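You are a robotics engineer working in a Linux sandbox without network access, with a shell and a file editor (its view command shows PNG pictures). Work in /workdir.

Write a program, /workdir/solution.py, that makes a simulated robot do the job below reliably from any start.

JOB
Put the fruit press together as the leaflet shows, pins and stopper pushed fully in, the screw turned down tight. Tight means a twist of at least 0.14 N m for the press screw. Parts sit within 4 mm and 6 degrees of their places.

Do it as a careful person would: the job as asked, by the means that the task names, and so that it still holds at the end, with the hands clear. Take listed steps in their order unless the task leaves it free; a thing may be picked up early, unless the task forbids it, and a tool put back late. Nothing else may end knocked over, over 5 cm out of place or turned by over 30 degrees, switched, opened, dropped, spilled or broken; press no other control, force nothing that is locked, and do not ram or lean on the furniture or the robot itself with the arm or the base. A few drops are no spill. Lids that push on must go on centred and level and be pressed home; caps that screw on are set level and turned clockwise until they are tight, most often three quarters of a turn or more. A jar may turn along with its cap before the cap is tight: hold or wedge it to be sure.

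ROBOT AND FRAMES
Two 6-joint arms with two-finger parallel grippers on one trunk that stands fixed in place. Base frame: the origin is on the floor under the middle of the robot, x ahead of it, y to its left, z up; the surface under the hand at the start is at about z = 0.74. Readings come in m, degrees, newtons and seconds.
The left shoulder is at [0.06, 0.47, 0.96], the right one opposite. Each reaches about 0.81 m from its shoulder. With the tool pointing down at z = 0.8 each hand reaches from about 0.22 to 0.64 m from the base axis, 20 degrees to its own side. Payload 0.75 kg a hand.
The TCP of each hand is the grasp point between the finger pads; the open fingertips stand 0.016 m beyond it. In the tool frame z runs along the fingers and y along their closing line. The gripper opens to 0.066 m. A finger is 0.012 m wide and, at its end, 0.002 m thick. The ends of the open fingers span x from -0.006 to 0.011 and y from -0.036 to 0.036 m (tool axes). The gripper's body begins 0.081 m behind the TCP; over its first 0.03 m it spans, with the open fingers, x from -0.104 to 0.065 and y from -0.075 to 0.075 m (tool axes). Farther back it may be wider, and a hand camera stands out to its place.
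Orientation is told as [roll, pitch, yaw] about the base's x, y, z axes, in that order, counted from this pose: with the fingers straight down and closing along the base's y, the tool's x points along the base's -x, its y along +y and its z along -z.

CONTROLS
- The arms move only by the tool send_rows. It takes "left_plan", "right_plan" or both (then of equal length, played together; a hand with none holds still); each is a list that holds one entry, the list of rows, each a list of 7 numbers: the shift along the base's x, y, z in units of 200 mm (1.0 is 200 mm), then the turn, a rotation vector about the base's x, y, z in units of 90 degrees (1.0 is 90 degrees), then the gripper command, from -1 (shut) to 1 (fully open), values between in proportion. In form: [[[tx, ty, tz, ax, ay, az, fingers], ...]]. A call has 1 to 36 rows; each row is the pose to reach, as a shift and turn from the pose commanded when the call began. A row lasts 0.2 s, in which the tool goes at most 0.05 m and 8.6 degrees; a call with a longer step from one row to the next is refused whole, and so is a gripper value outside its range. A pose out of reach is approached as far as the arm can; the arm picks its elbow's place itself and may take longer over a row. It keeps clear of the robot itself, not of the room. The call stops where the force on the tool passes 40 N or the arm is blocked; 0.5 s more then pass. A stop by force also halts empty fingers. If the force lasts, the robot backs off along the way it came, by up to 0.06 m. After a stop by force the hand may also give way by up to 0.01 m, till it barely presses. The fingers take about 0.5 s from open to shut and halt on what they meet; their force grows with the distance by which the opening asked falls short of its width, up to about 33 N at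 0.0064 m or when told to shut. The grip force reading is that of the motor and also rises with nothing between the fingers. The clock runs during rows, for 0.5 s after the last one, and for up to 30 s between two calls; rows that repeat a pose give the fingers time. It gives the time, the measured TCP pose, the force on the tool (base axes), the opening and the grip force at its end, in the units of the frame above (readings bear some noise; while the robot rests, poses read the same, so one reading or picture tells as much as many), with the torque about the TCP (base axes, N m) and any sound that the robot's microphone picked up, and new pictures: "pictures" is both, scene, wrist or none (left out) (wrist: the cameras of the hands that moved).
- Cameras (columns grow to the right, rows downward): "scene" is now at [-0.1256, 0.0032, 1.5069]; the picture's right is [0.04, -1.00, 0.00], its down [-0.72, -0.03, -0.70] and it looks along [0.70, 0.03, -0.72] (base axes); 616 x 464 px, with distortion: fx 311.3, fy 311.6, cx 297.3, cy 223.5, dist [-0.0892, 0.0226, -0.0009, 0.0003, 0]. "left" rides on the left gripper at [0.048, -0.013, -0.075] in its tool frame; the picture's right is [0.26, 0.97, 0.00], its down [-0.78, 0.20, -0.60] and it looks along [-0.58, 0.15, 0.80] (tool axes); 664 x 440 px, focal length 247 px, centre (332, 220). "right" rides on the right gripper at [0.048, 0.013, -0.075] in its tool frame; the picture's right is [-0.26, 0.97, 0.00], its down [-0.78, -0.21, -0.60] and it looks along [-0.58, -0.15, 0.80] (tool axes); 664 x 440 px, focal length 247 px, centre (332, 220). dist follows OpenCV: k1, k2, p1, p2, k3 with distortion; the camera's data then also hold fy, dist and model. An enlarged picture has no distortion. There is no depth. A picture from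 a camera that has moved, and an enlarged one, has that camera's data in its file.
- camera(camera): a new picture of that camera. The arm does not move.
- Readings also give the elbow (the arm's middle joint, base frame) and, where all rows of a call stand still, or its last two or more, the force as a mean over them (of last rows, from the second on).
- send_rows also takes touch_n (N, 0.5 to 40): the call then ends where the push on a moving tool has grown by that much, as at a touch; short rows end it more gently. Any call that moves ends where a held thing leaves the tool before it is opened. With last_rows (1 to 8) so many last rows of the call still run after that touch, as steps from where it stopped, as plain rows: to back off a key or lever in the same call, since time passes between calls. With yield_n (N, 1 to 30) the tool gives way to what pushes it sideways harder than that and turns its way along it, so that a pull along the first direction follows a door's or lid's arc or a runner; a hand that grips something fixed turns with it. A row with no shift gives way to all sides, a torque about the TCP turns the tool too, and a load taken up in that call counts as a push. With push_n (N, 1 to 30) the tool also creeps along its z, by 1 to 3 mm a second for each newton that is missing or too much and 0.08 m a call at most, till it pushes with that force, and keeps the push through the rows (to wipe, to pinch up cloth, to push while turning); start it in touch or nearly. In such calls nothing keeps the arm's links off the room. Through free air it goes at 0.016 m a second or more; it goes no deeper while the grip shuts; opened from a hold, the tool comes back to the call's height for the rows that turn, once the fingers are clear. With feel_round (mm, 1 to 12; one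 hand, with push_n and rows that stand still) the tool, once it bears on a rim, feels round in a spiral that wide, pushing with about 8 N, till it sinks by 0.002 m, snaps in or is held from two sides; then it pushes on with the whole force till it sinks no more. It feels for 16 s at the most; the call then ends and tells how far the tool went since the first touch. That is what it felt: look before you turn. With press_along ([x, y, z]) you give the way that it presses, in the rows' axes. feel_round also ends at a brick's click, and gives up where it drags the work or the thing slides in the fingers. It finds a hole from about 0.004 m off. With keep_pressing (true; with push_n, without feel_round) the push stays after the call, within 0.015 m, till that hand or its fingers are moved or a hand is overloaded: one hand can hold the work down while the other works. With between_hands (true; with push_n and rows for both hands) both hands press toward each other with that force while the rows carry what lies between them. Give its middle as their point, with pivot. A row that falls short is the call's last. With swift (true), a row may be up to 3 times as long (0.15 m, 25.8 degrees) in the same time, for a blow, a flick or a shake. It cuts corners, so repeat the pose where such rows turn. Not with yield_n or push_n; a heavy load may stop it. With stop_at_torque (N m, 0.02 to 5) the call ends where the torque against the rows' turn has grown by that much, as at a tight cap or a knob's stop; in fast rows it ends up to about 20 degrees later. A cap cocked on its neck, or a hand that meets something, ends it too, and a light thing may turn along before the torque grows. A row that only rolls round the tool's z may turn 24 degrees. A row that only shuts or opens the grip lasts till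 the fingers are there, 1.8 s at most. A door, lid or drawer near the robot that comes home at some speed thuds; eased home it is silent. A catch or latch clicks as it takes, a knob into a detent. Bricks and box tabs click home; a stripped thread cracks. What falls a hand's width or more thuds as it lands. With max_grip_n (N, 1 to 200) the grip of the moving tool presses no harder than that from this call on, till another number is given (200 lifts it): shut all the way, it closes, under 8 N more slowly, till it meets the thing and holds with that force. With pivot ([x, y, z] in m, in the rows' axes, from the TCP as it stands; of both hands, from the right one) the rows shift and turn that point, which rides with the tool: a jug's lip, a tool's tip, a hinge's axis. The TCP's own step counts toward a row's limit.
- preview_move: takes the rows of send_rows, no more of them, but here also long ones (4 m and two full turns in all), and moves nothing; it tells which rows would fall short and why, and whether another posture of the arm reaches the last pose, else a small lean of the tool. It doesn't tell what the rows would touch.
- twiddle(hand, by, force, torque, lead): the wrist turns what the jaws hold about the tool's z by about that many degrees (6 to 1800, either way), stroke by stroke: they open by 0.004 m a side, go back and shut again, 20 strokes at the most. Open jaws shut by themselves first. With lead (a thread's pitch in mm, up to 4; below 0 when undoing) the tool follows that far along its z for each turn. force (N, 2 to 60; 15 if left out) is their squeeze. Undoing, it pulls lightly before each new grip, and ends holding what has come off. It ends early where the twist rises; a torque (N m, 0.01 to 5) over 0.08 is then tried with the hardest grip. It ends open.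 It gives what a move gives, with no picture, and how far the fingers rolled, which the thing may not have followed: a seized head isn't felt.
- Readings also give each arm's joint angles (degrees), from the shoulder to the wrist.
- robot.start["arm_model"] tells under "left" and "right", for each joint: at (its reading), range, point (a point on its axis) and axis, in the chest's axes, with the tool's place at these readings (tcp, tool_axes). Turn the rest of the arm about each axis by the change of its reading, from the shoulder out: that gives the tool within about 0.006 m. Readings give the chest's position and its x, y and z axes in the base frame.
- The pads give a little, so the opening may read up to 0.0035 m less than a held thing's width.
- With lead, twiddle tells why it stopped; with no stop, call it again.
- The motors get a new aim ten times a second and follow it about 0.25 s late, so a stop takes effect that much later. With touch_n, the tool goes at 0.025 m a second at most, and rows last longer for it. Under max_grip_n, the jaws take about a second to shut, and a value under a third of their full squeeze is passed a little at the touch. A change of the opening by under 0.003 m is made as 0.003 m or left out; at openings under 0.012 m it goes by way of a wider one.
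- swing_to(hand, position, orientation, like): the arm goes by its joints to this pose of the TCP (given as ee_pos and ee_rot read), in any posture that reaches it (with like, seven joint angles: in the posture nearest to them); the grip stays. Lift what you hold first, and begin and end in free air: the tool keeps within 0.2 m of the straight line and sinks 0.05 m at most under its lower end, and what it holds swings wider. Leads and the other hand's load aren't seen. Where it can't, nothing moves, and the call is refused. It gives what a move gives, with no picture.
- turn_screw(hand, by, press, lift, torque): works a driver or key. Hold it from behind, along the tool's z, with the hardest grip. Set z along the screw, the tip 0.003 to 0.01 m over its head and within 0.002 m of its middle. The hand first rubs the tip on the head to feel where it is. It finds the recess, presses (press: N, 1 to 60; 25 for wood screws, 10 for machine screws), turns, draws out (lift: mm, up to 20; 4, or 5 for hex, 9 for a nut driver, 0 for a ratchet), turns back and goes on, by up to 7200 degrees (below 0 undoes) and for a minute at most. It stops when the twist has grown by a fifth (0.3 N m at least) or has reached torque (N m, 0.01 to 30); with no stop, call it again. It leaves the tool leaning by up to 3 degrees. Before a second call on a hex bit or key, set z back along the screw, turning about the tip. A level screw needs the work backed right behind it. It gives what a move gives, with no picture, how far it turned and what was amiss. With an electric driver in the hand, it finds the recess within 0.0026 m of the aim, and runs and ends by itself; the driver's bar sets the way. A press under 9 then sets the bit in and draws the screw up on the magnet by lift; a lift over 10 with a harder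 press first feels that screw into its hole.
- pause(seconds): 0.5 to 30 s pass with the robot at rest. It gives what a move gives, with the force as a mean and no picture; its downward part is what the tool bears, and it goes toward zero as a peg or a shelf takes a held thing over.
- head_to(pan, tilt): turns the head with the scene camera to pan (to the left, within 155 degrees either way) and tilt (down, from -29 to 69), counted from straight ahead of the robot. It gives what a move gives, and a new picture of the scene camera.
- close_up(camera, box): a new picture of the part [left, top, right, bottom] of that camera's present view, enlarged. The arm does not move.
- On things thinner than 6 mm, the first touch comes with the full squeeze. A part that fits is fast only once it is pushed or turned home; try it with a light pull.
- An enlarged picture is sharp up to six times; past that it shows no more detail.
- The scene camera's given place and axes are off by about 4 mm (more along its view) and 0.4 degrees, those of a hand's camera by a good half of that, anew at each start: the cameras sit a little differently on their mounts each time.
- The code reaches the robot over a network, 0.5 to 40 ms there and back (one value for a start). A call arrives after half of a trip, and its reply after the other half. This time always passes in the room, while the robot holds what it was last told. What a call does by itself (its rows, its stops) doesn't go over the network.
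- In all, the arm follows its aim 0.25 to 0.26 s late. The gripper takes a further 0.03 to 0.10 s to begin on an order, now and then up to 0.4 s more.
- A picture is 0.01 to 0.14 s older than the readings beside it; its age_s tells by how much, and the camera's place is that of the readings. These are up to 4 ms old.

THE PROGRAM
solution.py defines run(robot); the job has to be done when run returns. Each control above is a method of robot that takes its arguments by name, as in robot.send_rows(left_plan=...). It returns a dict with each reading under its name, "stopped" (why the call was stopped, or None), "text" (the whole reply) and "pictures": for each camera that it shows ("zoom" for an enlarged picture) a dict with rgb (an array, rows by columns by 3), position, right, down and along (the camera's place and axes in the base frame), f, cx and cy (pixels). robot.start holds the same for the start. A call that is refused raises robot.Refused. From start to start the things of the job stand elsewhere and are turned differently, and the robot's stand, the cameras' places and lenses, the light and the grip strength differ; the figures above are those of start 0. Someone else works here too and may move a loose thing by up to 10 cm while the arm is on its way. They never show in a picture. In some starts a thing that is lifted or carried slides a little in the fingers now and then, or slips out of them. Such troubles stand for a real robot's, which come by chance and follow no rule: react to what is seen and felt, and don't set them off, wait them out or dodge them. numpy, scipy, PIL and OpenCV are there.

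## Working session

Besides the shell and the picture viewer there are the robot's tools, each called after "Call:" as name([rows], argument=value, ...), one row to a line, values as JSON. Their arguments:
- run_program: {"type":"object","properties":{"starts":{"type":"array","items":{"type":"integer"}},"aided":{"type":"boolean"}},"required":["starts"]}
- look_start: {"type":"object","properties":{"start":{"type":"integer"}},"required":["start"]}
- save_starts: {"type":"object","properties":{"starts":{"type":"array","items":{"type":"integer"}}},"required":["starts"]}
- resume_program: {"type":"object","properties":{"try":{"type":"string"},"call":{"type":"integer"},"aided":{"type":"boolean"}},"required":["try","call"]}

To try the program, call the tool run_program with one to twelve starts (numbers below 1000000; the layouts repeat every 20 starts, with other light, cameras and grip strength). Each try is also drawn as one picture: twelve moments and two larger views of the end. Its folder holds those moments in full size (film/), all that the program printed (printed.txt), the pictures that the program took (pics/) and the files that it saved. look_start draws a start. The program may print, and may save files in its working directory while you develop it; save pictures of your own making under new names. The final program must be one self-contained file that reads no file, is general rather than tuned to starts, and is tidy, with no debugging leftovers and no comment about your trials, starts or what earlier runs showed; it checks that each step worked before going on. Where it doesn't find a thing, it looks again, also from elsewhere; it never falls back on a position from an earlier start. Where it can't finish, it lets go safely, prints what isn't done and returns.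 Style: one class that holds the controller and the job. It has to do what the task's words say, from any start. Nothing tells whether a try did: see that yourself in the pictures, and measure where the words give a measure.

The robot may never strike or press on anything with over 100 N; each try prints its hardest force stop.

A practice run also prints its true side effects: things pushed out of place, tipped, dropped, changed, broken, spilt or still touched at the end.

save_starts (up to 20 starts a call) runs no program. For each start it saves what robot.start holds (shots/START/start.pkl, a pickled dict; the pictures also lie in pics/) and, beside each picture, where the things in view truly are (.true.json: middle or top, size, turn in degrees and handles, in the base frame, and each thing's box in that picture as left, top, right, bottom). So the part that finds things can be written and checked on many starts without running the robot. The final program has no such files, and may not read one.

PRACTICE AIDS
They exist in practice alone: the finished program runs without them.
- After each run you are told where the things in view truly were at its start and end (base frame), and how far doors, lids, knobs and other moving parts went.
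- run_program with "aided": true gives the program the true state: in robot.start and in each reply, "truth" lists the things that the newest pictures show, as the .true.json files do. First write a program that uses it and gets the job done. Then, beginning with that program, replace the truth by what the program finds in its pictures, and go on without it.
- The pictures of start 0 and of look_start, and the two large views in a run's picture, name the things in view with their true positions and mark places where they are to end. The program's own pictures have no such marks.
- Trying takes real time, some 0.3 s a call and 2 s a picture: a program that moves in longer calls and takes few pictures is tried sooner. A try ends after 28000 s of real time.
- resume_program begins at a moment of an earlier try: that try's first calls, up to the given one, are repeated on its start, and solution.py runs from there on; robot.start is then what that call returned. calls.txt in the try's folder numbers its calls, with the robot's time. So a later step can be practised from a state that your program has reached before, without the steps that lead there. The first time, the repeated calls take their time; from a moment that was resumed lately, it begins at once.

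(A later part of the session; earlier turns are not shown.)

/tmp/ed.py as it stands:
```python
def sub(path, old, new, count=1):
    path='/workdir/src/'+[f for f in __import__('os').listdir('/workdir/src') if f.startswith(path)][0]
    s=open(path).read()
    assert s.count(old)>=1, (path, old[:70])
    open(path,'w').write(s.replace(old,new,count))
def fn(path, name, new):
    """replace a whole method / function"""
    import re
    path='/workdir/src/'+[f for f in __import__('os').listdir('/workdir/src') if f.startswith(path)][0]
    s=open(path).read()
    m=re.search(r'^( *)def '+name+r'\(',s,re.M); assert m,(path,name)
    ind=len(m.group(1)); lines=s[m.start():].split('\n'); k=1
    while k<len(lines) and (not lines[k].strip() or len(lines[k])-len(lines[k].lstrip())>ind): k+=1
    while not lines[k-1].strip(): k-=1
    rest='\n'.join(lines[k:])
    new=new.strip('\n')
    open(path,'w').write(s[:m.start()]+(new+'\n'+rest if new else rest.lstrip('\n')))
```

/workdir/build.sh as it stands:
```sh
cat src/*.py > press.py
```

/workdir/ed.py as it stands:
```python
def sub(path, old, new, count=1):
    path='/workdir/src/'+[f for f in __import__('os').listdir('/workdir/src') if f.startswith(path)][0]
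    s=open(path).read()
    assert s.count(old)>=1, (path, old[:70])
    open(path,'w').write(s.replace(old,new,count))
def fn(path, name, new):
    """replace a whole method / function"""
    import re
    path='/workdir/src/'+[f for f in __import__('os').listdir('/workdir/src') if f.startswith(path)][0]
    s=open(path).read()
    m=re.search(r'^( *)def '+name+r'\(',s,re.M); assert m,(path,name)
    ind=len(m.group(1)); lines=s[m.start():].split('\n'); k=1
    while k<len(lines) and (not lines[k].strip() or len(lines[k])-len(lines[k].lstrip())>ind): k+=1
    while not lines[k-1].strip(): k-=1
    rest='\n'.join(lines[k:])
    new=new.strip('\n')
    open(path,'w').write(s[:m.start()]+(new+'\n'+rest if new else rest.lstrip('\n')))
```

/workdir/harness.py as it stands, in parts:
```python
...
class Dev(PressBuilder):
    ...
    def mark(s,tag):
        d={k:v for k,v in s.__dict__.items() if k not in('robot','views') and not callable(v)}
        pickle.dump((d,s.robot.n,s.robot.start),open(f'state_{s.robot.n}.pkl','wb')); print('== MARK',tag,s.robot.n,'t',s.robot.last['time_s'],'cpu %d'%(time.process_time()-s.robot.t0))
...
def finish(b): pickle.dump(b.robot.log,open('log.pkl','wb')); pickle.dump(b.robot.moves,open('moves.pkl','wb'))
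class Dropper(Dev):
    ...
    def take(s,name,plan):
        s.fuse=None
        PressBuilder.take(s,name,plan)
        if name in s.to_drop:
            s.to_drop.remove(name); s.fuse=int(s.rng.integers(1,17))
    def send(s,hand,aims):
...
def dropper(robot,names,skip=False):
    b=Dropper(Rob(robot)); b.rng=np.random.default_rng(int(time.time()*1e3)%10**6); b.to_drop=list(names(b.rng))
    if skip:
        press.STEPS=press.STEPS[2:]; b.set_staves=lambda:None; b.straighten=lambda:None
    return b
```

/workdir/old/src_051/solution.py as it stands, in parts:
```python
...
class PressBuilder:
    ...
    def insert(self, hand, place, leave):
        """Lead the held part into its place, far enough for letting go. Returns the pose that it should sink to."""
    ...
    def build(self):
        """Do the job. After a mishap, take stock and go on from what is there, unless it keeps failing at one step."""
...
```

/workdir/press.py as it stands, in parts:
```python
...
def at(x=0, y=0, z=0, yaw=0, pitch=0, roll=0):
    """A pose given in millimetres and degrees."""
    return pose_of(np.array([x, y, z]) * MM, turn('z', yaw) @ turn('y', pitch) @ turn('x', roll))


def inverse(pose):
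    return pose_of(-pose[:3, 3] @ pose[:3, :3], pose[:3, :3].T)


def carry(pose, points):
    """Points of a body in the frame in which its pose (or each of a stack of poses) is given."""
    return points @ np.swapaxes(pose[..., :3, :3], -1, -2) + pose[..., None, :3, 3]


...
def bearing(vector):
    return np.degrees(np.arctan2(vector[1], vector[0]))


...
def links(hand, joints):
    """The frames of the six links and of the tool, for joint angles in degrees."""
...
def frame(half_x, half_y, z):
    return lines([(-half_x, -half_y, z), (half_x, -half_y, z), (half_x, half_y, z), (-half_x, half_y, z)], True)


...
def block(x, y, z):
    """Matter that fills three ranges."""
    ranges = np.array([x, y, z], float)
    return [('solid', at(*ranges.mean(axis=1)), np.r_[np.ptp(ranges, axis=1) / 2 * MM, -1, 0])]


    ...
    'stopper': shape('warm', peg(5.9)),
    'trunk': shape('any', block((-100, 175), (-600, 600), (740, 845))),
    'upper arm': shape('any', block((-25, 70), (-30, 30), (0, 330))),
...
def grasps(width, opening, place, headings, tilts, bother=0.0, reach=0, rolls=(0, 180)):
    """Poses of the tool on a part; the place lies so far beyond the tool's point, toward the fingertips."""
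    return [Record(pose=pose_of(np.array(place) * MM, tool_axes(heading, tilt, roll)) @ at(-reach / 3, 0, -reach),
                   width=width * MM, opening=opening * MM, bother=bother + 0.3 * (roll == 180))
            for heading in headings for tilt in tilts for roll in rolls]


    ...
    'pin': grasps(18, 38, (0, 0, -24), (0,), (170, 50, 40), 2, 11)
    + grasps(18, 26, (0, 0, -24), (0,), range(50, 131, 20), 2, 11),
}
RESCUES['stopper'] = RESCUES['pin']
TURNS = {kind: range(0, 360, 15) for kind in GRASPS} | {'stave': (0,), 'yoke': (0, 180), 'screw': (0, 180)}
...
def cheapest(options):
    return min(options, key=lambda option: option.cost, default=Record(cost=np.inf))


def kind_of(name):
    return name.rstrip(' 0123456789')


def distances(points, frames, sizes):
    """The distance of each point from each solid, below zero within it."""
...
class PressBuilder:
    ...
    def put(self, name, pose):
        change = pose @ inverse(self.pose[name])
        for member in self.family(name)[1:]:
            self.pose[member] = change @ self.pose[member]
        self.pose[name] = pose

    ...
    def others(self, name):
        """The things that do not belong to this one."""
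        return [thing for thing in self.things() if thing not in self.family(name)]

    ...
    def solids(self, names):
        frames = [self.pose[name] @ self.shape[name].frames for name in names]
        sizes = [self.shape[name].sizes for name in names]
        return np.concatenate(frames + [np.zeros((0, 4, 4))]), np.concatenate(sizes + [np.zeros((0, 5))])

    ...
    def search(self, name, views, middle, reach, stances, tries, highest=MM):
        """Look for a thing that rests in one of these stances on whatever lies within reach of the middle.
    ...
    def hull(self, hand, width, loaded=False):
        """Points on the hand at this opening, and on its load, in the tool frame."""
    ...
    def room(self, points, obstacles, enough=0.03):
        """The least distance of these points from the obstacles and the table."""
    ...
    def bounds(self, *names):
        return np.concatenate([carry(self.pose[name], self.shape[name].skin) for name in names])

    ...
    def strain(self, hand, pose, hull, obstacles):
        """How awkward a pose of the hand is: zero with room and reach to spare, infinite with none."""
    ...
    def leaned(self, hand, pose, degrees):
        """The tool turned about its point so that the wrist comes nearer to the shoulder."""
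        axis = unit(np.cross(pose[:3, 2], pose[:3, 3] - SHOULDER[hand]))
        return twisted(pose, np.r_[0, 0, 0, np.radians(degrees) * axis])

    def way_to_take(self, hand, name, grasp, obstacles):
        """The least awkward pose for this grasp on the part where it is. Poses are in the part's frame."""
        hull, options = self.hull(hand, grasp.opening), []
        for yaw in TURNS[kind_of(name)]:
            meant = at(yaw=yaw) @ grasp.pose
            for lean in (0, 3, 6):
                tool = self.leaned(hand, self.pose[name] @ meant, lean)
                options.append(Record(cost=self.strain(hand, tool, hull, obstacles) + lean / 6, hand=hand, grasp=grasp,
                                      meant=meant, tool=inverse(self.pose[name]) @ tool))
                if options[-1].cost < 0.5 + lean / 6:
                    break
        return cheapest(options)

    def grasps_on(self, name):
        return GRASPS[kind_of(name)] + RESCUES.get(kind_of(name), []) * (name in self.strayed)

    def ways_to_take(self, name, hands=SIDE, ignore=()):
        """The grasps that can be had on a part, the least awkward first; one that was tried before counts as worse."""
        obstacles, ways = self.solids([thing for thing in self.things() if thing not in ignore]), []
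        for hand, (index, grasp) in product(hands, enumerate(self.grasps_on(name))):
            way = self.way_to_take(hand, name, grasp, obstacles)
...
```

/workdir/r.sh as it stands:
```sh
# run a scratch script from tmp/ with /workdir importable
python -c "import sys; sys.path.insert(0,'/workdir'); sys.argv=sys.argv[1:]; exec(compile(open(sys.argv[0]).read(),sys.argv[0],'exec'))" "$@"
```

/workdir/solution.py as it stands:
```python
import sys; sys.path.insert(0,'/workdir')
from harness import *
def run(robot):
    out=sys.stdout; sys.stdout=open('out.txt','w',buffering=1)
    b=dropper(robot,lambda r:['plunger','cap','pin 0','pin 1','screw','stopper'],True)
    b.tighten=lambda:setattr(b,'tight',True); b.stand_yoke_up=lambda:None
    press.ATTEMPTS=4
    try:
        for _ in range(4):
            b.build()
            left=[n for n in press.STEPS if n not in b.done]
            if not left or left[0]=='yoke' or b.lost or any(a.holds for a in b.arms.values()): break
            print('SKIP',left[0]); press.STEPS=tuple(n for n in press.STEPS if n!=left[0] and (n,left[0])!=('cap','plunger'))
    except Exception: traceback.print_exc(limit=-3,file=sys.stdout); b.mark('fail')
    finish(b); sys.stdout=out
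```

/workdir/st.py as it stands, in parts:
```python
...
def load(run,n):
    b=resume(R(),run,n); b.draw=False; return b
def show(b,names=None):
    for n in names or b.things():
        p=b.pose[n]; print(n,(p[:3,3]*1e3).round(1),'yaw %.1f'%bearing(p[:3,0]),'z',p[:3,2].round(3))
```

```bash
cd /workdir && for d in runs/03[6-9]_* runs/04[0-7]_* runs/051_* runs/052_*; do f=$d/out.txt; [ -f $f ] || f=$d/printed.txt; if grep -q "left the tool\|slipped" $f; then echo "$(basename $d): $(grep -B3 'left the tool' $f | cut -c1-60 | tr '\n' '|' | cut -c1-250) $(grep 'slipped' $f | grep -v raise | cut -c1-30 | tr '\n' '|' | cut -c1-100)"; fi; done | grep -v "052_start8"; ls runs | wc -l
```

```text
037_start30: == MARK stave 3 157 t 264.6|157 >> stave 7 left 6.749 [-17.2   -0.   114.81] [ 0.77  0. |161   sight stave 7 all 0.84 part 0.95/73 hand [ 0.8 -0.1 -1|# 165 STOP stopped in row 7 (left hand): the held thing left| 
038_start40: 449 spot [ 0.32 -0.    0.75] [1. 0. 0.] 0.836 1.396|452   sight pin 1 all 0.63 part 0.80/110 hand [ 1.4  0.1 -1.|457   sight pin 1 all 0.61 part 0.77/79 hand [ 0.1  0.3 -0.2|# 458 STOP stopped in row 4 (right hand): the held thing lef| 
042_start49: 279 slid 0 [ 1.3 -0.4 26.8  0.  -0.   0.4]|281   sight wide hoop all 0.87 part 0.89/302 hand [ 0.6 -0.4|281 leave 0.0 -0.01|# 282 STOP stopped in row 5 (left hand): the held thing left| Mishap: the wide hoop has slip|
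044_start53:  Mishap: the yoke has slipped o|
047_start40: 206 slid 0 [ 0.5 -0.3 28.4 -0.1 -0.2  0. ]|208   sight stave 6 all 0.86 part 0.92/86 hand [-0.3 -0.2 -0|208 leave 9.892|# 209 STOP stopped in row 6 (left hand): the held thing left|--|== MARK stave 6 323 t 589.8 cpu 302|323 >> stave 0 left 0.319 [ -2 Mishap: the stave 6 has slippe|
047_start49: 354 slid 0 [-0.8  1.4 23.8  0.4  0.3  0.3]|356   sight wide hoop all 0.84 part 0.89/300 hand [ 0.9 -1. |356 leave 0.0|# 357 STOP stopped in row 15 (left hand): the held thing lef|--|457 >> narrow hoop left 0.165 [66.4   3.87 22.3 ] [ 0.   -0.|460   s Mishap: the wide hoop has slip|Mishap: the narrow hoop has sl|Mishap: the pin 0 has slipped |
047_start64: == MARK stave 5 169 t 297.4 cpu 109|169 >> stave 7 left 2.627 [-14.26  -0.   113.15] [ 0.77  0. |173   sight stave 7 all 0.83 part 0.93/80 hand [ 0.3  0.8 -0|# 177 STOP stopped in row 6 (left hand): the held thing left| Mishap: the stave 7 has slippe|
051_start67:  Mishap: the plunger has slippe|Mishap: the cap has slipped ou|
051_start70:  Mishap: the cap has slipped ou|Mishap: the pin 1 has slipped |
051_start71:  Mishap: the narrow hoop has sl|
052_start94: 222 slid 0 [ 0.6 -1.7 26.6 -0.3 -0.1 -0.1]|224   sight cap all 0.71 part 0.79/97 hand [ 0.8  0.7  0.2 -|224 leave 0.0|# 225 STOP stopped in row 5 (left hand): the held thing left| Mishap: the plunger has slippe|Mishap: the cap has slipped ou|Mishap: the cap has slipped ou|Mishap:
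111
```

```bash
cd /workdir && sed -n '/^485 recog/,$p' runs/052_start85/out.txt | cut -c1-170 | head -50; sed -n '/^473 recog/,/^530 recog/p' runs/052_start94/out.txt | cut -c1-170 | head -30
```

```text
485 recognise pin 0 0.799 0.77/45 0.68/58 0.85/59 [ 0.54 -0.05  0.77] [ 0.84 -0.54  0.  ]
== MARK ready 485 t 1058.1 cpu 240
489 glance trunk 0.00/0 leaflet 0.00/0
489 spot [ 0.41 -0.    0.75] [1. 0. 0.] 49.862 51.246
489 spot [ 0.41 -0.06  0.75] [1. 0. 0.] 68.833 70.216
489 spot [0.33 0.26 0.75] [-1.  0.  0.] 57.208 59.852
489 spot [0.27 0.26 0.75] [-1.  0.  0.] 61.091 63.463
495   sight pin 0 all 0.74 part 0.72/77 hand [-0.5 -0.5 -0.2  0.   0.1  0. ] part [ 0.3  0.5  0.3 -0.  -0.  -0. ] w 38.1
Mishap: the fingers have missed the pin 0.
== MARK mishap 502 t 1128.0 cpu 323
508 glance trunk 0.00/0 pin 0 0.46/43 leaflet 0.00/0
518 recognise pin 0 0.763 0.71/61 0.69/57 0.82/59 [ 0.54 -0.05  0.77] [ 0.85 -0.52 -0.  ]
== MARK ready 518 t 1153.1 cpu 332
522 glance trunk 0.00/0 pin 0 0.60/41 leaflet 0.00/0
522 shove pin 0 0.61 [ 0.52 -0.02  0.77] [-0.52 -0.85  0.  ]
522 poke pin 0 3.543 left [ 0.51 -0.26 -0.82] 17.0
528   sight pin 0 all 0.76 part 0.85/100 hand [ 0.2 -0.9 -0.   0.  -0.1  0.1] part [ 0.4  0.3  0.5 -0.3 -0.5  0. ] w 0.0
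532 poked [ 1.2  0.2  1.3 -0.  -0.   0.2]
540 glance trunk 0.00/0 pin 0 0.41/32 leaflet 0.00/0
550 recognise pin 0 0.747 0.80/37 0.62/54 0.76/58 [ 0.54 -0.05  0.77] [ 0.93 -0.37 -0.01]
550 >> pin 0 left 3.693 [ -6.07  -0.   -33.88] [0.77 0.   0.64] 0.8
557   sight pin 0 all 0.79 part 0.77/85 hand [-0.6 -0.1 -0.3 -0.  -0.1 -0.2] part [ 0.4  0.4  0.4 -0.3 -0.8  0.1] w 38.1
Mishap: the fingers have missed the pin 0.
== MARK mishap 562 t 1296.0 cpu 412
568 glance trunk 0.00/0 leaflet 0.00/0
578 recognise pin 0 0.709 0.75/36 0.53/47 0.76/59 [ 0.54 -0.06  0.77] [ 0.86 -0.5  -0.01]
== MARK ready 578 t 1319.6 cpu 419
582 glance trunk 0.00/0 leaflet 0.00/0
582 >> pin 0 left 2.556 [ -4.26  -0.   -34.78] [0.64 0.   0.77] 0.8
588   sight pin 0 all 0.77 part 0.70/81 hand [-0.1 -0.2 -0.1 -0.1 -0.  -0.1] part [ 0.5  0.2  0.1 -0.1 -0.3 -0.1] w 38.1
Mishap: the fingers have missed the pin 0.
== MARK mishap 592 t 1360.3 cpu 428
Not done: stave 0, stave 1, stave 2, stave 3, stave 4, stave 5, stave 6, stave 7, wide hoop, narrow hoop, pin 0, pin 1, screw, stopper, tightening the screw
473 recognise pin 1 0.764 0.85/50 0.57/61 0.82/49 [ 0.51 -0.2   0.75] [-1.   -0.01  0.01]
== MARK ready 473 t 850.7 cpu 287
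478 glance trunk 0.00/0 leaflet 0.00/0
478 spot [ 0.35 -0.    0.75] [1. 0. 0.] 1.207 2.726
482   sight pin 1 all 0.78 part 0.70/154 hand [ 0.3  0.3  1.  -0.1 -0.1  0. ] part [ 0.   0.   0.   0.  -0.4  0.3] w 37.8
485 slid 0 [ 2.3  0.5 12.8  0.  -0.5  0.1]
486 slid 0 [ 1.3 -0.7 28.5 -0.1 -0.6 -0. ]
488   sight pin 1 all 0.71 part 0.83/60 hand [ 0.1  0.2 -0.2  0.  -0.  -0. ] part [-0.   0.4 -0.1  0.2 -0.6  0.1] w 16.8
488 leave 0.323
492   sight pin 1 all 0.74 part 0.78/80 hand [0.7 0.3 0.3 0.1 0.1 0.1] part [ 0.7  0.2  0.5  0.1  0.1 -0.1] w 16.8
501   sight pin 1 all 0.77 part 0.69/171 hand [ 0.3 -0.2  0.4 -0.1  0.  -0. ] part [ 0.8 -2.2 -0.6 -0.  -0.6 -0.6] w 26.6
501 >> pin 1 left 2.331 [ -9.08  -0.   -31.21] [0.94 0.   0.34] 0.8
508   sight pin 1 all 0.81 part 0.68/97 hand [-0.7  0.7  0.4 -0.   0.  -0. ] part [ 0.   0.   1.2 -0.  -0.7 -0.6] w 37.5
# 509 left hand out of reach, approached as far as the arm can: row 4 (row 4: the arm would meet the robot's body; short by 0.007 m and 0.0 degrees)
# 511 left hand out of reach, approached as far as the arm can: row 1 (row 1: the arm would meet the robot's body; short by 0.014 m and 1.0 degrees)
Mishap: the fingers have missed the pin 1.
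== MARK mishap 513 t 950.5 cpu 326
519 glance trunk 0.00/0 leaflet 0.00/0
530 recognise pin 1 0.771 0.71/61 0.77/61 0.76/49 [ 0.35 -0.    0.75] [ 1.    0.   -0.02]
```

```bash
cd /workdir && python - <<'EOF'
import pickle
log=pickle.load(open('runs/052_start85/log.pkl','rb'))
for n,k,t in log:
    if 495<=n<=502 or 557<=n<=562 or 588<=n<=592:
        L=[l for l in (t or '').split('\n') if any(w in l for w in ('ee_pos','ee_rot','gripper_width','ft_force'))]
        print(n,k,' '.join(l.replace('left_','l').replace('right_','r') for l in L)[:260])
log=pickle.load(open('runs/052_start94/log.pkl','rb'))
for n,k,t in log:
    if n in(272,509,511): print(n,[l for l in t.split('\n') if 'left_' in l and ('joint' in l or 'ee_' in l)])
EOF
cat fs.py cp.py | head -40; ls runs/052_start85/fits | grep -E "^0(49[45]|55[5-7]|58[6-8]).*jpg"
```

```text
495 close_up 
496 send_rows lee_pos: [0.5032, -0.0435, 0.7835] lee_rot: [0.2, -55.3, -39.9] lft_force: [-0.4, -0.9, -1.4] lgripper_width: 0.0381 ree_pos: [0.2477, -0.554, 1.1219] ree_rot: [-1.5, -5.8, 63.0] rft_force: [0.4, -1.4, -0.4] rgripper_width: 0.0658
497 send_rows lee_pos: [0.503, -0.0434, 0.7834] lee_rot: [0.1, -55.5, -39.6] lft_force: [3.7, -5.2, -4.5] lgripper_width: 0.0381 ree_pos: [0.2477, -0.554, 1.1219] ree_rot: [-1.5, -5.8, 63.0] rft_force: [0.4, -0.2, 0.1] rgripper_width: 0.0658
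498 send_rows lee_pos: [0.5023, -0.0425, 0.7813] lee_rot: [-0.3, -54.8, -39.4] lft_force: [1.2, -3.6, -3.7] lgripper_width: 0.0381 ree_pos: [0.2477, -0.554, 1.1219] ree_rot: [-1.5, -5.8, 63.0] rft_force: [0.5, -0.4, -0.1] rgripper_width: 0.0658
499 send_rows lee_pos: [0.5021, -0.0426, 0.7818] lee_rot: [0.5, -55.0, -40.1] lft_force: [1.6, -1.7, -4.0] lgripper_width: 0.0381 ree_pos: [0.2477, -0.554, 1.1219] ree_rot: [-1.5, -5.8, 63.0] rft_force: [-1.1, -0.7, -0.1] rgripper_width: 0.0658
500 send_rows lee_pos: [0.4974, -0.0474, 0.782] lee_rot: [1.2, -55.0, -41.7] lft_force: [5.7, -8.8, -7.5] lgripper_width: 0.0246 ree_pos: [0.2477, -0.554, 1.1219] ree_rot: [-1.5, -5.8, 63.0] rft_force: [0.5, -0.2, 0.3] rgripper_width: 0.0658
501 send_rows lee_pos: [0.5023, -0.0433, 0.7824] lee_rot: [0.1, -55.2, -39.5] lft_force: [1.4, -2.1, -3.3] lgripper_width: 0.0378 ree_pos: [0.2477, -0.554, 1.1219] ree_rot: [-1.5, -5.8, 63.0] rft_force: [1.0, -0.9, 0.0] rgripper_width: 0.0658
502 send_rows lee_pos: [0.4971, -0.039, 0.8256] lee_rot: [0.2, -55.9, -39.8] lft_force: [1.0, -0.7, -0.8] lgripper_width: 0.0375 ree_pos: [0.2477, -0.554, 1.1219] ree_rot: [-1.5, -5.8, 63.0] rft_force: [-0.4, -0.2, -0.4] rgripper_width: 0.0658
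557 close_up 
558 send_rows lee_pos: [0.5065, -0.0466, 0.7823] lee_rot: [1.7, 46.7, 153.5] lft_force: [2.4, -4.1, -0.9] lgripper_width: 0.0381 ree_pos: [0.2468, -0.5553, 1.1203] ree_rot: [-1.4, -5.8, 62.6] rft_force: [1.6, -0.5, 0.7] rgripper_width: 0.0658
559 send_rows lee_pos: [0.5059, -0.0475, 0.7822] lee_rot: [2.2, 46.8, 153.6] lft_force: [3.5, -5.3, -2.2] lgripper_width: 0.0381 ree_pos: [0.2468, -0.5553, 1.1203] ree_rot: [-1.4, -5.8, 62.6] rft_force: [1.6, -1.1, 0.4] rgripper_width: 0.0658
560 send_rows lee_pos: [0.5032, -0.0509, 0.7829] lee_rot: [0.3, 47.1, 150.2] lft_force: [5.3, -8.0, -5.6] lgripper_width: 0.0232 ree_pos: [0.2467, -0.5551, 1.1202] ree_rot: [-1.5, -5.8, 62.6] rft_force: [1.0, 0.4, 0.9] rgripper_width: 0.0658
561 send_rows lee_pos: [0.5042, -0.0487, 0.7817] lee_rot: [2.0, 46.7, 152.9] lft_force: [2.6, -3.6, -1.1] lgripper_width: 0.0384 ree_pos: [0.2467, -0.5551, 1.1202] ree_rot: [-1.5, -5.8, 62.6] rft_force: [1.4, -0.3, -0.4] rgripper_width: 0.0658
562 send_rows lee_pos: [0.478, -0.0351, 0.809] lee_rot: [2.2, 46.5, 152.9] lft_force: [0.1, 1.8, -2.3] lgripper_width: 0.0384 ree_pos: [0.2467, -0.5551, 1.1203] ree_rot: [-1.5, -5.8, 62.6] rft_force: [0.6, 0.4, -0.2] rgripper_width: 0.0658
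588 close_up 
589 send_rows lee_pos: [0.502, -0.046, 0.7786] lee_rot: [-3.1, 50.7, 143.4] lft_force: [0.4, -0.7, -1.1] lgripper_width: 0.0381 ree_pos: [0.248, -0.5545, 1.1207] ree_rot: [-1.8, -5.8, 62.8] rft_force: [0.2, 0.4, -0.6] rgripper_width: 0.0658
590 send_rows lee_pos: [0.4994, -0.0494, 0.7789] lee_rot: [-3.3, 50.9, 142.4] lft_force: [5.1, -8.7, -5.1] lgripper_width: 0.0232 ree_pos: [0.248, -0.5546, 1.1208] ree_rot: [-1.8, -5.7, 62.8] rft_force: [0.2, 0.0, -1.3] rgripper_width: 0.0658
591 send_rows lee_pos: [0.5016, -0.0465, 0.7784] lee_rot: [-2.7, 50.6, 143.7] lft_force: [1.5, -1.5, -2.6] lgripper_width: 0.0381 ree_pos: [0.248, -0.5546, 1.1208] ree_rot: [-1.8, -5.7, 62.8] rft_force: [0.3, -0.2, -0.6] rgripper_width: 0.0658
592 send_rows lee_pos: [0.4809, -0.0342, 0.8111] lee_rot: [-3.0, 50.4, 143.3] lft_force: [-2.3, 1.6, 0.4] lgripper_width: 0.0381 ree_pos: [0.248, -0.5546, 1.1208] ree_rot: [-1.8, -5.7, 62.8] rft_force: [-0.5, -0.6, -0.3] rgripper_width: 0.0658
272 ['left_ee_pos: [0.3169, -0.0146, 0.7626]', 'left_ee_rot: [-3.6, -50.3, 1.4]', 'left_joint angles: [77.8, 51.6, 0.0, 82.8, -67.1, 53.6, 124.0]']
509 ['left_ee_pos: [0.3116, -0.0198, 0.7727]', 'left_ee_rot: [3.1, 20.8, -179.8]', 'left_joint angles: [69.3, 46.9, 0.0, 75.9, -24.5, 49.2, -96.2]']
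511 ['left_ee_pos: [0.312, -0.0201, 0.7724]', 'left_ee_rot: [3.2, 20.9, -179.8]', 'left_joint angles: [69.3, 47.0, 0.0, 75.8, -24.6, 49.2, -96.2]']
import sys,glob
from dv import *
from PIL import ImageDraw
run=sorted(glob.glob(f"/workdir/runs/{sys.argv[1]}*"))[0]; ims=[]
for n in sys.argv[4:]:
    f=glob.glob(f'{run}/pics/{int(n[1:]):03d}_*.png')[0] if n[0]=='r' else f'{run}/fits/{int(n):04d}.jpg'
    i=Image.open(f).convert('RGB'); ImageDraw.Draw(i).text((3,3),n,fill=(255,255,0),font_size=20); ims.append(np.array(i))
sheet(ims,int(sys.argv[2]),sc=float(sys.argv[3]))
"""sheet of a run's raw pictures by call number range: cp.py RUN cols scale a b [step] [camfilter]"""
import sys,glob,os,numpy as np,cv2
from PIL import Image
from dv import sheet
run,cols,sc,a,b=sys.argv[1],int(sys.argv[2]),float(sys.argv[3]),int(sys.argv[4]),int(sys.argv[5]); step=int(sys.argv[6]) if len(sys.argv)>6 else 1
calls=[l.split() for l in open(f'runs/{run}/calls.txt')]
ns=[(int(c[0]),c[1]) for c in calls if c[3] in('camera','close_up','head_to')]
fs=sorted([f for f in glob.glob(f'runs/{run}/pics/*.png') if int(os.path.basename(f).split('_')[0])>0],key=lambda f:int(os.path.basename(f).split('_')[0]))
ims=[]
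for (n,t),f in zip(ns,fs):
    if a<=n<=b and (len(sys.argv)<8 or sys.argv[7] in f):
        im=cv2.resize(np.array(Image.open(f).convert('RGB')),None,fx=sc,fy=sc,interpolation=cv2.INTER_AREA); cv2.putText(im,f'{n} {t}s',(4,14),0,.5,(0,255,255),1); ims.append(im)
print(len(ns),len(fs),len(ims[::step])); sheet(ims[::step],cols)
0494.jpg
0495.jpg
0555.jpg
0556.jpg
0557.jpg
0586.jpg
0587.jpg
0588.jpg
```

```bash
cd /workdir && python fs.py 052_start85 3 0.65 494 495 555 557 586 588
```

```text
(no output)
```

View /workdir/tmp/m.png

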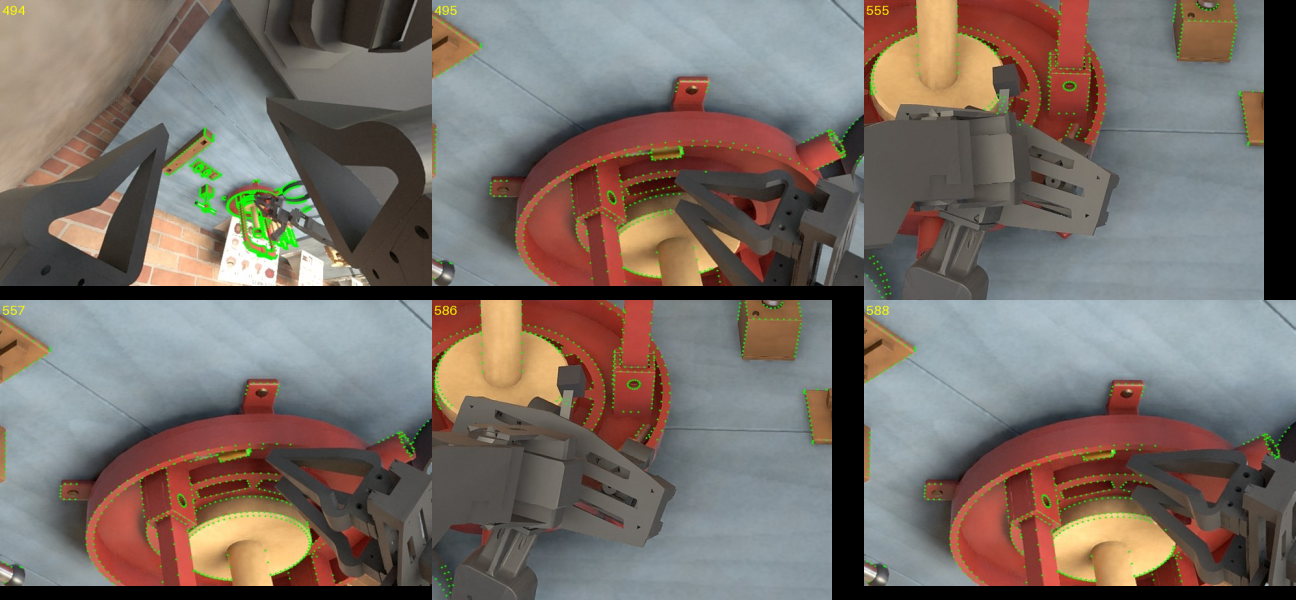

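```bash
cd /workdir && cat st.py | head -30; cat > tmp/t1.py <<'EOF'
from st import *
import pickle,glob,re
b=load('052_start94',530)
T=b.solids(['trunk'])
import numpy as np
for run in sorted(glob.glob('runs/0[45]*_start*')):
    try: log=pickle.load(open(run+'/log.pkl','rb'))
    except Exception: continue
    best=[]
    for n,k,t in log:
        if k!='send_rows' or not t: continue
        hit="robot's body" in t
        for hand in SIDE:
            m=re.search(hand+r'_joint angles: (\[.*?\])',t); p=re.search(hand+r'_ee_pos: (\[.*?\])',t)
            if not m or eval(p.group(1))[0]>0.42 or eval(p.group(1))[2]>0.95: continue
            j=np.delete(eval(m.group(1)),2)*JOINT_SIGNS[hand]; L=links(hand,j)
            H=carry(L.tool,b.hull(hand,0.04)); d=distances(H,*T).min(axis=1); F=np.linspace(L.pivots[2],L.pivots[4],12); f=distances(F,*T).min()
            best.append((round(d.min()*1e3),round(f*1e3),n,hand,hit,H[d.argmin()].round(3)))
    best.sort(key=lambda x:x[0])
    hits=[x for x in best if x[4]]
    if hits or best and best[0][0]<45: print(run[5:],[x for x in best if not x[4]][:1],hits)
EOF
sh r.sh tmp/t1.py
```

```text
"""offline: load a marked state"""
import sys; sys.path.insert(0,'/workdir')
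from harness import *
class R: start=None; Refused=Exception
def load(run,n):
    b=resume(R(),run,n); b.draw=False; return b
def show(b,names=None):
    for n in names or b.things():
        p=b.pose[n]; print(n,(p[:3,3]*1e3).round(1),'yaw %.1f'%bearing(p[:3,0]),'z',p[:3,2].round(3))
042_start45 [(26, 169, 542, 'left', False, array([ 0.2 , -0.02,  0.85]))] [(-10, 83, 602, 'left', True, array([ 0.17, -0.03,  0.82])), (-10, 87, 611, 'left', True, array([ 0.17, -0.03,  0.82])), (-9, 84, 575, 'left', True, array([ 0.17, -0.03,  0.82])), (-9, 85, 583, 'left', True, array([ 0.17, -0.03,  0.82])), (-9, 83, 584, 'left', True, array([ 0.17, -0.03,  0.82])), (-9, 89, 592, 'left', True, array([ 0.17, -0.03,  0.82])), (-9, 86, 593, 'left', True, array([ 0.17, -0.03,  0.82])), (-9, 85, 601, 'left', True, array([ 0.17, -0.03,  0.82])), (-9, 88, 610, 'left', True, array([ 0.17, -0.03,  0.82])), (-9, 88, 619, 'left', True, array([ 0.17, -0.02,  0.82])), (-9, 87, 620, 'left', True, array([ 0.17, -0.03,  0.82])), (-9, 86, 629, 'left', True, array([ 0.17, -0.03,  0.82])), (-9, 86, 638, 'left', True, array([ 0.17, -0.03,  0.82])), (-9, 85, 646, 'left', True, array([ 0.17, -0.03,  0.82])), (-9, 85, 647, 'left', True, array([ 0.17, -0.03,  0.82])), (-9, 85, 656, 'left', True, array([ 0.17, -0.03,  0.82])), (-8, 87, 574, 'left', True, array([ 0.17, -0.03,  0.82])), (-8, 89, 628, 'left', True, array([ 0.17, -0.03,  0.82])), (-8, 90, 637, 'left', True, array([ 0.17, -0.03,  0.82])), (-8, 86, 655, 'left', True, array([ 0.17, -0.03,  0.82]))]
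042_start46 [(35, 144, 763, 'left', False, array([0.21, 0.04, 0.83]))] []
046_start54 [(43, 151, 856, 'left', False, array([0.21, 0.  , 0.86]))] []
046_start57 [(40, 199, 665, 'right', False, array([ 0.21, -0.1 ,  0.87]))] []
046_start60 [(38, 181, 660, 'left', False, array([ 0.21, -0.02,  0.84]))] []
047_start62 [(23, 101, 427, 'left', False, array([0.2 , 0.2 , 0.82]))] []
047_start63 [(44, 157, 607, 'left', False, array([ 0.22, -0.  ,  0.86]))] []
049_start2 [(36, 138, 257, 'left', False, array([ 0.21, -0.02,  0.85]))] []
050_start2 [(9, 134, 90, 'left', False, array([ 0.18, -0.07,  0.85]))] []
052_start85 [(3, 102, 365, 'left', False, array([0.18, 0.07, 0.82]))] []
052_start88 [(10, 85, 309, 'right', False, array([ 0.18, -0.07,  0.79]))] []
052_start94 [(-6, 65, 275, 'left', False, array([ 0.17, -0.04,  0.8 ]))] [(-1, 132, 509, 'left', True, array([0.17, 0.01, 0.84])), (-1, 131, 511, 'left', True, array([0.17, 0.01, 0.84])), (0, 45, 272, 'left', True, array([0.17, 0.03, 0.84]))]
```

```bash
cd /workdir && cat > tmp/e1.py <<'EOF'
from ed import *
sub('a',"block((-100, 175), (-600, 600), (740, 845))","block((-100, 190), (-600, 600), (740, 858))")
sub('a',"""    + grasps(18, 26, (0, 0, -24), (0,), range(50, 131, 20), 2, 11),
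""","""    + grasps(18, 26, (0, 0, -24), (0,), range(50, 131, 20), 2, 11)
    + grasps(47, 60, (0, 0, -11.5), (0,), (90,), 3, 10, (90, -90)),
""")
fn('f','way_to_take','''    def way_to_take(self, hand, name, grasp, obstacles):
        """The least awkward pose for this grasp on the part where it is. Poses are in the part's frame."""
        hull, options = self.hull(hand, grasp.opening), []
        for yaw in TURNS[kind_of(name)]:
            meant = at(yaw=yaw) @ grasp.pose
            for lean in (0, 3, 6):
                tool = self.leaned(hand, self.pose[name] @ meant, lean)
                cost = self.strain(hand, tool, hull, obstacles) + lean / 6
                if cost < np.inf and (name not in self.strayed or self.can_shut(hand, name, grasp, tool)):
                    options.append(Record(cost=cost, hand=hand, grasp=grasp, meant=meant,
                                          tool=inverse(self.pose[name]) @ tool))
                if cost < 0.5 + lean / 6:
                    break
        return cheapest(options)

    def can_shut(self, hand, name, grasp, tool):
        """Whether nothing but the part lies between the open fingers."""
        swept = np.concatenate([self.hull(hand, width) for width in np.linspace(grasp.width, grasp.opening, 4)[:-1]])
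        return self.room(carry(tool, swept), self.solids(self.others(name))) > -0.0005
''')
EOF
sh r.sh tmp/e1.py; sh build.sh; cat > tmp/t1.py <<'EOF'
from st import *
import time
b=load('052_start85',485)
show(b,['pin 0'])
t=time.time(); w=b.ways_to_take('pin 0'); print(time.time()-t,[(x.hand,round(x.cost,1),x.grasp.width,(b.pose['pin 0']@x.tool)[:3,2].round(2)) for x in w[:5]])
# pins lying against things
p0=b.pose['pin 0']
base=b.pose['base']
for ang in range(90,300,30):
  for r in (110,87):
    for flip in (90,-90):
        pose=base@at(yaw=ang)@at(r,0,33)@at(roll=flip)@at(z=23)
        b.put('pin 0',pose)
        if b.room(b.bounds('pin 0'),b.solids(b.others('pin 0')))<-0.002: continue
        w=b.ways_to_take('pin 0'); print(ang,r,flip,[(x.hand,round(x.cost,1),x.grasp.width) for x in w[:2]])
EOF
sh r.sh tmp/t1.py
```

```text
pin 0 [540.4 -51.5 773. ] yaw -28.4 z [ 0.84 -0.54  0.  ]
5.087876081466675 []
120 110 90 []
120 110 -90 []
120 87 90 []
120 87 -90 [('left', np.float64(6.0), 0.047), ('left', np.float64(60.8), 0.047)]
150 110 90 []
150 110 -90 []
150 87 90 [('left', np.float64(5.3), 0.047)]
150 87 -90 [('left', np.float64(5.2), 0.047), ('left', np.float64(12.7), 0.047)]
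180 110 90 []
180 110 -90 []
180 87 90 [('left', np.float64(3.2), 0.047), ('left', np.float64(5.0), 0.047)]
180 87 -90 [('left', np.float64(3.4), 0.047), ('left', np.float64(5.2), 0.047)]
210 110 90 []
210 110 -90 []
210 87 90 [('right', np.float64(5.2), 0.047), ('right', np.float64(7.4), 0.047)]
210 87 -90 [('right', np.float64(5.2), 0.047), ('right', np.float64(8.8), 0.047)]
240 110 90 []
240 110 -90 []
240 87 90 [('right', np.float64(6.7), 0.047)]
240 87 -90 []
```

```bash
cd /workdir && cat > tmp/e1.py <<'EOF'
from ed import *
sub('a',"""    + grasps(47, 60, (0, 0, -11.5), (0,), (90,), 3, 10, (90, -90)),
""","""    + [grasp for y in (0, 5, -5) for grasp in grasps(47, 55, (0, y, -11.5), (0,), (90,), 3 + abs(y), 10, (90, -90))],
""")
EOF
sh r.sh tmp/e1.py; sh build.sh; sh r.sh tmp/t1.py
```

```text
pin 0 [540.4 -51.5 773. ] yaw -28.4 z [ 0.84 -0.54  0.  ]
6.2823874950408936 []
120 110 90 []
120 110 -90 []
120 87 90 []
120 87 -90 [('left', np.float64(6.2), 0.047), ('left', np.float64(10.4), 0.047)]
150 110 90 []
150 110 -90 []
150 87 90 [('left', np.float64(4.1), 0.047), ('left', np.float64(9.5), 0.047)]
150 87 -90 [('left', np.float64(4.0), 0.047), ('left', np.float64(9.6), 0.047)]
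180 110 90 []
180 110 -90 []
180 87 90 [('left', np.float64(3.3), 0.047), ('left', np.float64(4.0), 0.047)]
180 87 -90 [('left', np.float64(3.5), 0.047), ('left', np.float64(4.0), 0.047)]
210 110 90 []
210 110 -90 []
210 87 90 [('right', np.float64(4.0), 0.047), ('right', np.float64(7.6), 0.047)]
210 87 -90 [('right', np.float64(4.0), 0.047), ('right', np.float64(8.2), 0.047)]
240 110 90 []
240 110 -90 []
240 87 90 [('right', np.float64(5.2), 0.047), ('right', np.float64(9.6), 0.047)]
240 87 -90 []
```

```bash
cd /workdir && cat > tmp/t1.py <<'EOF'
from st import *
import glob,re
for run in sorted(glob.glob('runs/04[4-7]_start*')):
    try: L=open(run+'/out.txt').read().split('\n')
    except Exception: continue
    k=[i for i,l in enumerate(L) if 'MARK wide hoop' in l]
    if not k: continue
    k=k[0]; n=int(L[k].split()[4])
    ins=[l for l in L[k-8:k] if ' in -' in l]
    after=[l for l in L[k:] if ' leans ' in l][:1]
    g=[l for l in L[:k] if '>> wide hoop' in l][-1]
    mv=pickle.load(open(run+'/moves.pkl','rb')) if os.path.exists(run+'/moves.pkl') else []
    m=[x for x in mv if x['holds']=='wide hoop' and x['n']<=n]
    az=''
    if m:
        T=links(m[-1]['hand'],m[-1]['q']).tool; az='%s az %.0f'%(m[-1]['hand'],bearing(T[:3,3]+0.01*T[:3,2]-(.585,.05,0)))
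    v=np.array(re.findall(r'-?\d+\.\d*',after[0].split('leans')[1]),float) if after else []
    print(run[5:],az,ins[-1].split('-10.0')[1] if ins else '',{y:round(x) for y,x in zip((22,67,157,112,-67,-22,-112,-157),v) if x<-3})
EOF
sh r.sh tmp/t1.py
```

```text
046_start54 left az -176  [0.  2.2 9.5 0.2 0.2 0.4] {67: -10, -67: -9}
046_start55 left az -177  [ 0.8  1.3 10.   0.2  0.3  0.6] {67: -10, 112: -5, -112: -10}
046_start56 left az -178  [ 0.1  0.2  9.3 -0.   0.4  0.5] {112: -10}
046_start57 left az 178  [-0.  -0.4 10.5 -0.2  0.  -0.2] {}
046_start58 left az -179  [-1.8  2.3  3.6  0.4  0.7  0.2] {157: -12, 112: -8}
046_start59 left az -178  [-0.3  0.2  7.8  0.1  0.4  0.1] {-157: -9}
046_start60 left az -178  [-0.3  0.9  7.2  0.4  0.5  0.4] {157: -4, 112: -8, -22: -10}
046_start61 left az 179  [0.1 0.7 7.  0.  0.3 0.2] {157: -10, -112: -9}
047_start30 left az -176  [-0.5  1.   7.9 -0.1  0.3  0.3] {112: -9, -67: -10}
047_start41 left az 179  [-0.7  0.6  7.6  0.1  0.5  0.3] {67: -5, 157: -9, -112: -9}
047_start43 left az -164  [-1.3  1.1  6.2  0.3  0.4  0.5] {157: -10, -22: -9}
047_start49 left az 59  [-1.   1.7  9.5  0.4  0.  -0.1] {67: -6, -112: -10}
047_start62 left az -177  [-1.2  0.1  7.8 -0.2  0.6  0.1] {157: -10}
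047_start63 left az -178  [ 0.7 -1.2 10.  -0.3  0.2  0.3] {112: -10, -67: -6}
047_start64 left az 177  [ 0.1 -0.2  9.4  0.   0.1  0.2] {22: -5, 157: -11, -67: -10}
```

```bash
cd /workdir && cat > tmp/sol_dropA.py <<'EOF'
import sys; sys.path.insert(0,'/workdir')
import harness
from harness import *
def run(robot):
    out=sys.stdout; sys.stdout=open('out.txt','w',buffering=1)
    b=dropper(robot,lambda r:[f'stave {k}' for k in r.choice(8,4,replace=False)])
    harness.LIMIT=900; press.ATTEMPTS=4
    b.assemble=b.set_staves
    try: b.build()
    except Exception: traceback.print_exc(limit=-3,file=sys.stdout); b.mark('fail')
    finish(b); sys.stdout=out
EOF
sed -i 's/s.rng.integers(1,17)/s.rng.integers(1,13)/' harness.py; cp tmp/sol_dropA.py solution.py
```

```text
(no output)
```

Call:
run_program(starts=[81,83,86,87])

```text
start 81: the program ran to its end; ended at 1163 s after 691 calls; force stops 0; side effects: none; picture: runs/053_start81/film.png
truly, at the start (base frame, m): basket stave middle [0.6, 0.441, 0.801], turned -90.0 degrees; basket stave middle [0.6, 0.377, 0.801], turned -90.0 degrees; basket stave middle [0.6, 0.313, 0.801], turned -90.0 degrees; basket stave middle [0.6, 0.249, 0.801], turned -90.0 degrees; basket stave middle [0.66, 0.441, 0.801], turned -90.0 degrees; basket stave middle [0.66, 0.377, 0.801], turned -90.0 degrees; basket stave middle [0.66, 0.313, 0.801], turned -90.0 degrees; basket stave middle [0.66, 0.249, 0.801], turned -90.0 degrees; wide black hoop middle [0.403, 0.271, 0.753], turned -79.0 degrees; narrow bright hoop middle [0.389, 0.448, 0.748], turned -86.0 degrees; press plunger middle [0.443, -0.168, 0.807], turned -73.0 degrees; thrust cap middle [0.536, -0.295, 0.75], turned -85.0 degrees; press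 yoke middle [0.565, -0.385, 0.856], turned 0.0 degrees; yoke pin middle [0.601, -0.213, 0.761], turned -90.0 degrees; yoke pin middle [0.601, -0.255, 0.761], turned -90.0 degrees; spout stopper middle [0.601, -0.297, 0.761], turned -90.0 degrees
truly, at the end (base frame, m): basket stave middle [0.561, -0.006, 0.821], turned 157.0 degrees; basket stave middle [0.529, 0.073, 0.821], turned 67.0 degrees; basket stave middle [0.641, 0.027, 0.821], turned -113.0 degrees; basket stave middle [0.65, 0.077, 0.822], turned -67.0 degrees; basket stave middle [0.721, 0.38, 0.747], turned -153.0 degrees; basket stave middle [0.608, 0.106, 0.821], turned -22.0 degrees; basket stave middle [0.562, 0.107, 0.821], turned 23.0 degrees; basket stave middle [0.608, -0.006, 0.821], turned -158.0 degrees; wide black hoop middle [0.403, 0.271, 0.753], turned -79.0 degrees; narrow bright hoop middle [0.389, 0.448, 0.748], turned -86.0 degrees; press plunger middle [0.443, -0.168, 0.807], turned -73.0 degrees; thrust cap middle [0.536, -0.295, 0.75], turned -85.0 degrees; press yoke middle [0.565, -0.385, 0.856], turned 0.0 degrees; yoke pin middle [0.601, -0.213, 0.761], turned -90.0 degrees; yoke pin middle [0.601, -0.255, 0.761], turned -90.0 degrees; spout stopper middle [0.601, -0.297, 0.761], turned -90.0 degrees

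start 83: the program ran to its end; ended at 894 s after 477 calls; force stops 0; side effects: none; picture: runs/053_start83/film.png
truly, at the start (base frame, m): basket stave middle [0.6, 0.441, 0.801], turned -90.0 degrees; basket stave middle [0.6, 0.377, 0.801], turned -90.0 degrees; basket stave middle [0.6, 0.313, 0.801], turned -90.0 degrees; basket stave middle [0.6, 0.249, 0.801], turned -90.0 degrees; basket stave middle [0.66, 0.441, 0.801], turned -90.0 degrees; basket stave middle [0.66, 0.377, 0.801], turned -90.0 degrees; basket stave middle [0.66, 0.313, 0.801], turned -90.0 degrees; basket stave middle [0.66, 0.249, 0.801], turned -90.0 degrees; wide black hoop middle [0.383, 0.272, 0.753], turned -95.0 degrees; narrow bright hoop middle [0.411, 0.489, 0.748], turned -72.0 degrees; press plunger middle [0.389, -0.122, 0.807], turned -84.0 degrees; thrust cap middle [0.433, -0.251, 0.75], turned -109.0 degrees; press yoke middle [0.565, -0.385, 0.856], turned 0.0 degrees; yoke pin middle [0.601, -0.213, 0.761], turned -90.0 degrees; yoke pin middle [0.601, -0.255, 0.761], turned -90.0 degrees; spout stopper middle [0.601, -0.297, 0.761], turned -90.0 degrees
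truly, at the end (base frame, m): basket stave middle [0.529, 0.073, 0.821], turned 67.0 degrees; basket stave middle [0.562, 0.107, 0.821], turned 23.0 degrees; basket stave middle [0.642, 0.073, 0.821], turned -67.0 degrees; basket stave middle [0.717, 0.172, 0.747], turned 0.0 degrees; basket stave middle [0.609, 0.106, 0.821], turned -23.0 degrees; basket stave middle [0.717, 0.575, 0.757], turned 11.0 degrees; basket stave middle [0.609, -0.007, 0.821], turned -157.0 degrees; basket stave middle [0.736, 0.267, 0.755], turned -90.0 degrees; wide black hoop middle [0.383, 0.272, 0.753], turned -95.0 degrees; narrow bright hoop middle [0.411, 0.489, 0.748], turned -72.0 degrees; press plunger middle [0.389, -0.122, 0.807], turned -84.0 degrees; thrust cap middle [0.433, -0.251, 0.75], turned -109.0 degrees; press yoke middle [0.565, -0.385, 0.856], turned 0.0 degrees; yoke pin middle [0.601, -0.213, 0.761], turned -90.0 degrees; yoke pin middle [0.601, -0.255, 0.761], turned -90.0 degrees; spout stopper middle [0.601, -0.297, 0.761], turned -90.0 degrees

start 86: the program ran to its end; ended at 500 s after 305 calls; force stops 0; side effects: none; picture: runs/053_start86/film.png
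truly, at the start (base frame, m): basket stave middle [0.6, 0.441, 0.801], turned -90.0 degrees; basket stave middle [0.6, 0.377, 0.801], turned -90.0 degrees; basket stave middle [0.6, 0.313, 0.801], turned -90.0 degrees; basket stave middle [0.6, 0.249, 0.801], turned -90.0 degrees; basket stave middle [0.66, 0.441, 0.801], turned -90.0 degrees; basket stave middle [0.66, 0.377, 0.801], turned -90.0 degrees; basket stave middle [0.66, 0.313, 0.801], turned -90.0 degrees; basket stave middle [0.66, 0.249, 0.801], turned -90.0 degrees; wide black hoop middle [0.453, 0.244, 0.753], turned -114.0 degrees; narrow bright hoop middle [0.405, 0.447, 0.748], turned -79.0 degrees; press plunger middle [0.402, -0.109, 0.807], turned -103.0 degrees; thrust cap middle [0.391, -0.292, 0.75], turned -67.0 degrees; press yoke middle [0.565, -0.385, 0.856], turned 0.0 degrees; yoke pin middle [0.601, -0.213, 0.761], turned -90.0 degrees; yoke pin middle [0.601, -0.255, 0.761], turned -90.0 degrees; spout stopper middle [0.601, -0.297, 0.761], turned -90.0 degrees
truly, at the end (base frame, m): basket stave middle [0.745, 0.406, 0.76], turned 171.0 degrees; basket stave middle [0.529, 0.074, 0.821], turned 67.0 degrees; basket stave middle [0.601, 0.313, 0.801], turned 90.0 degrees; basket stave middle [0.641, 0.073, 0.821], turned -67.0 degrees; basket stave middle [0.609, 0.107, 0.821], turned -22.0 degrees; basket stave middle [0.562, 0.107, 0.821], turned 21.0 degrees; basket stave middle [0.703, 0.332, 0.747], turned -4.0 degrees; basket stave middle [0.71, 0.139, 0.761], turned -169.0 degrees; wide black hoop middle [0.453, 0.244, 0.753], turned -114.0 degrees; narrow bright hoop middle [0.405, 0.447, 0.748], turned -79.0 degrees; press plunger middle [0.402, -0.109, 0.807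], turned -103.0 degrees; thrust cap middle [0.391, -0.292, 0.75], turned -67.0 degrees; press yoke middle [0.565, -0.385, 0.856], turned 0.0 degrees; yoke pin middle [0.601, -0.213, 0.761], turned -90.0 degrees; yoke pin middle [0.601, -0.255, 0.761], turned -90.0 degrees; spout stopper middle [0.601, -0.297, 0.761], turned -90.0 degrees

start 87: the program ran to its end; ended at 1001 s after 554 calls; force stops 0; side effects: none; picture: runs/053_start87/film.png
truly, at the start (base frame, m): basket stave middle [0.6, 0.441, 0.801], turned -90.0 degrees; basket stave middle [0.6, 0.377, 0.801], turned -90.0 degrees; basket stave middle [0.6, 0.313, 0.801], turned -90.0 degrees; basket stave middle [0.6, 0.249, 0.801], turned -90.0 degrees; basket stave middle [0.66, 0.441, 0.801], turned -90.0 degrees; basket stave middle [0.66, 0.377, 0.801], turned -90.0 degrees; basket stave middle [0.66, 0.313, 0.801], turned -90.0 degrees; basket stave middle [0.66, 0.249, 0.801], turned -90.0 degrees; wide black hoop middle [0.398, 0.287, 0.753], turned -85.0 degrees; narrow bright hoop middle [0.397, 0.482, 0.748], turned -84.0 degrees; press plunger middle [0.458, -0.126, 0.807], turned -78.0 degrees; thrust cap middle [0.505, -0.229, 0.75], turned -108.0 degrees; press yoke middle [0.565, -0.385, 0.856], turned 0.0 degrees; yoke pin middle [0.601, -0.213, 0.761], turned -90.0 degrees; yoke pin middle [0.601, -0.255, 0.761], turned -90.0 degrees; spout stopper middle [0.601, -0.297, 0.761], turned -90.0 degrees
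truly, at the end (base frame, m): basket stave middle [0.599, 0.313, 0.801], turned 90.0 degrees; basket stave middle [0.642, 0.073, 0.821], turned -67.0 degrees; basket stave middle [0.599, 0.377, 0.801], turned 90.0 degrees; basket stave middle [0.529, 0.073, 0.821], turned 68.0 degrees; basket stave middle [0.609, 0.107, 0.821], turned -22.0 degrees; basket stave middle [0.562, 0.106, 0.821], turned 23.0 degrees; basket stave middle [0.6, 0.249, 0.801], turned 89.0 degrees; basket stave middle [0.609, -0.007, 0.821], turned -157.0 degrees; wide black hoop middle [0.398, 0.287, 0.753], turned -85.0 degrees; narrow bright hoop middle [0.397, 0.482, 0.748], turned -84.0 degrees; press plunger middle [0.458, -0.126, 0.807], turned -78.0 degrees; thrust cap middle [0.505, -0.229, 0.75], turned -108.0 degrees; press yoke middle [0.565, -0.385, 0.856], turned 0.0 degrees; yoke pin middle [0.601, -0.213, 0.761], turned -90.0 degrees; yoke pin middle [0.601, -0.255, 0.761], turned -90.0 degrees; spout stopper middle [0.601, -0.297, 0.761], turned -90.0 degrees
```

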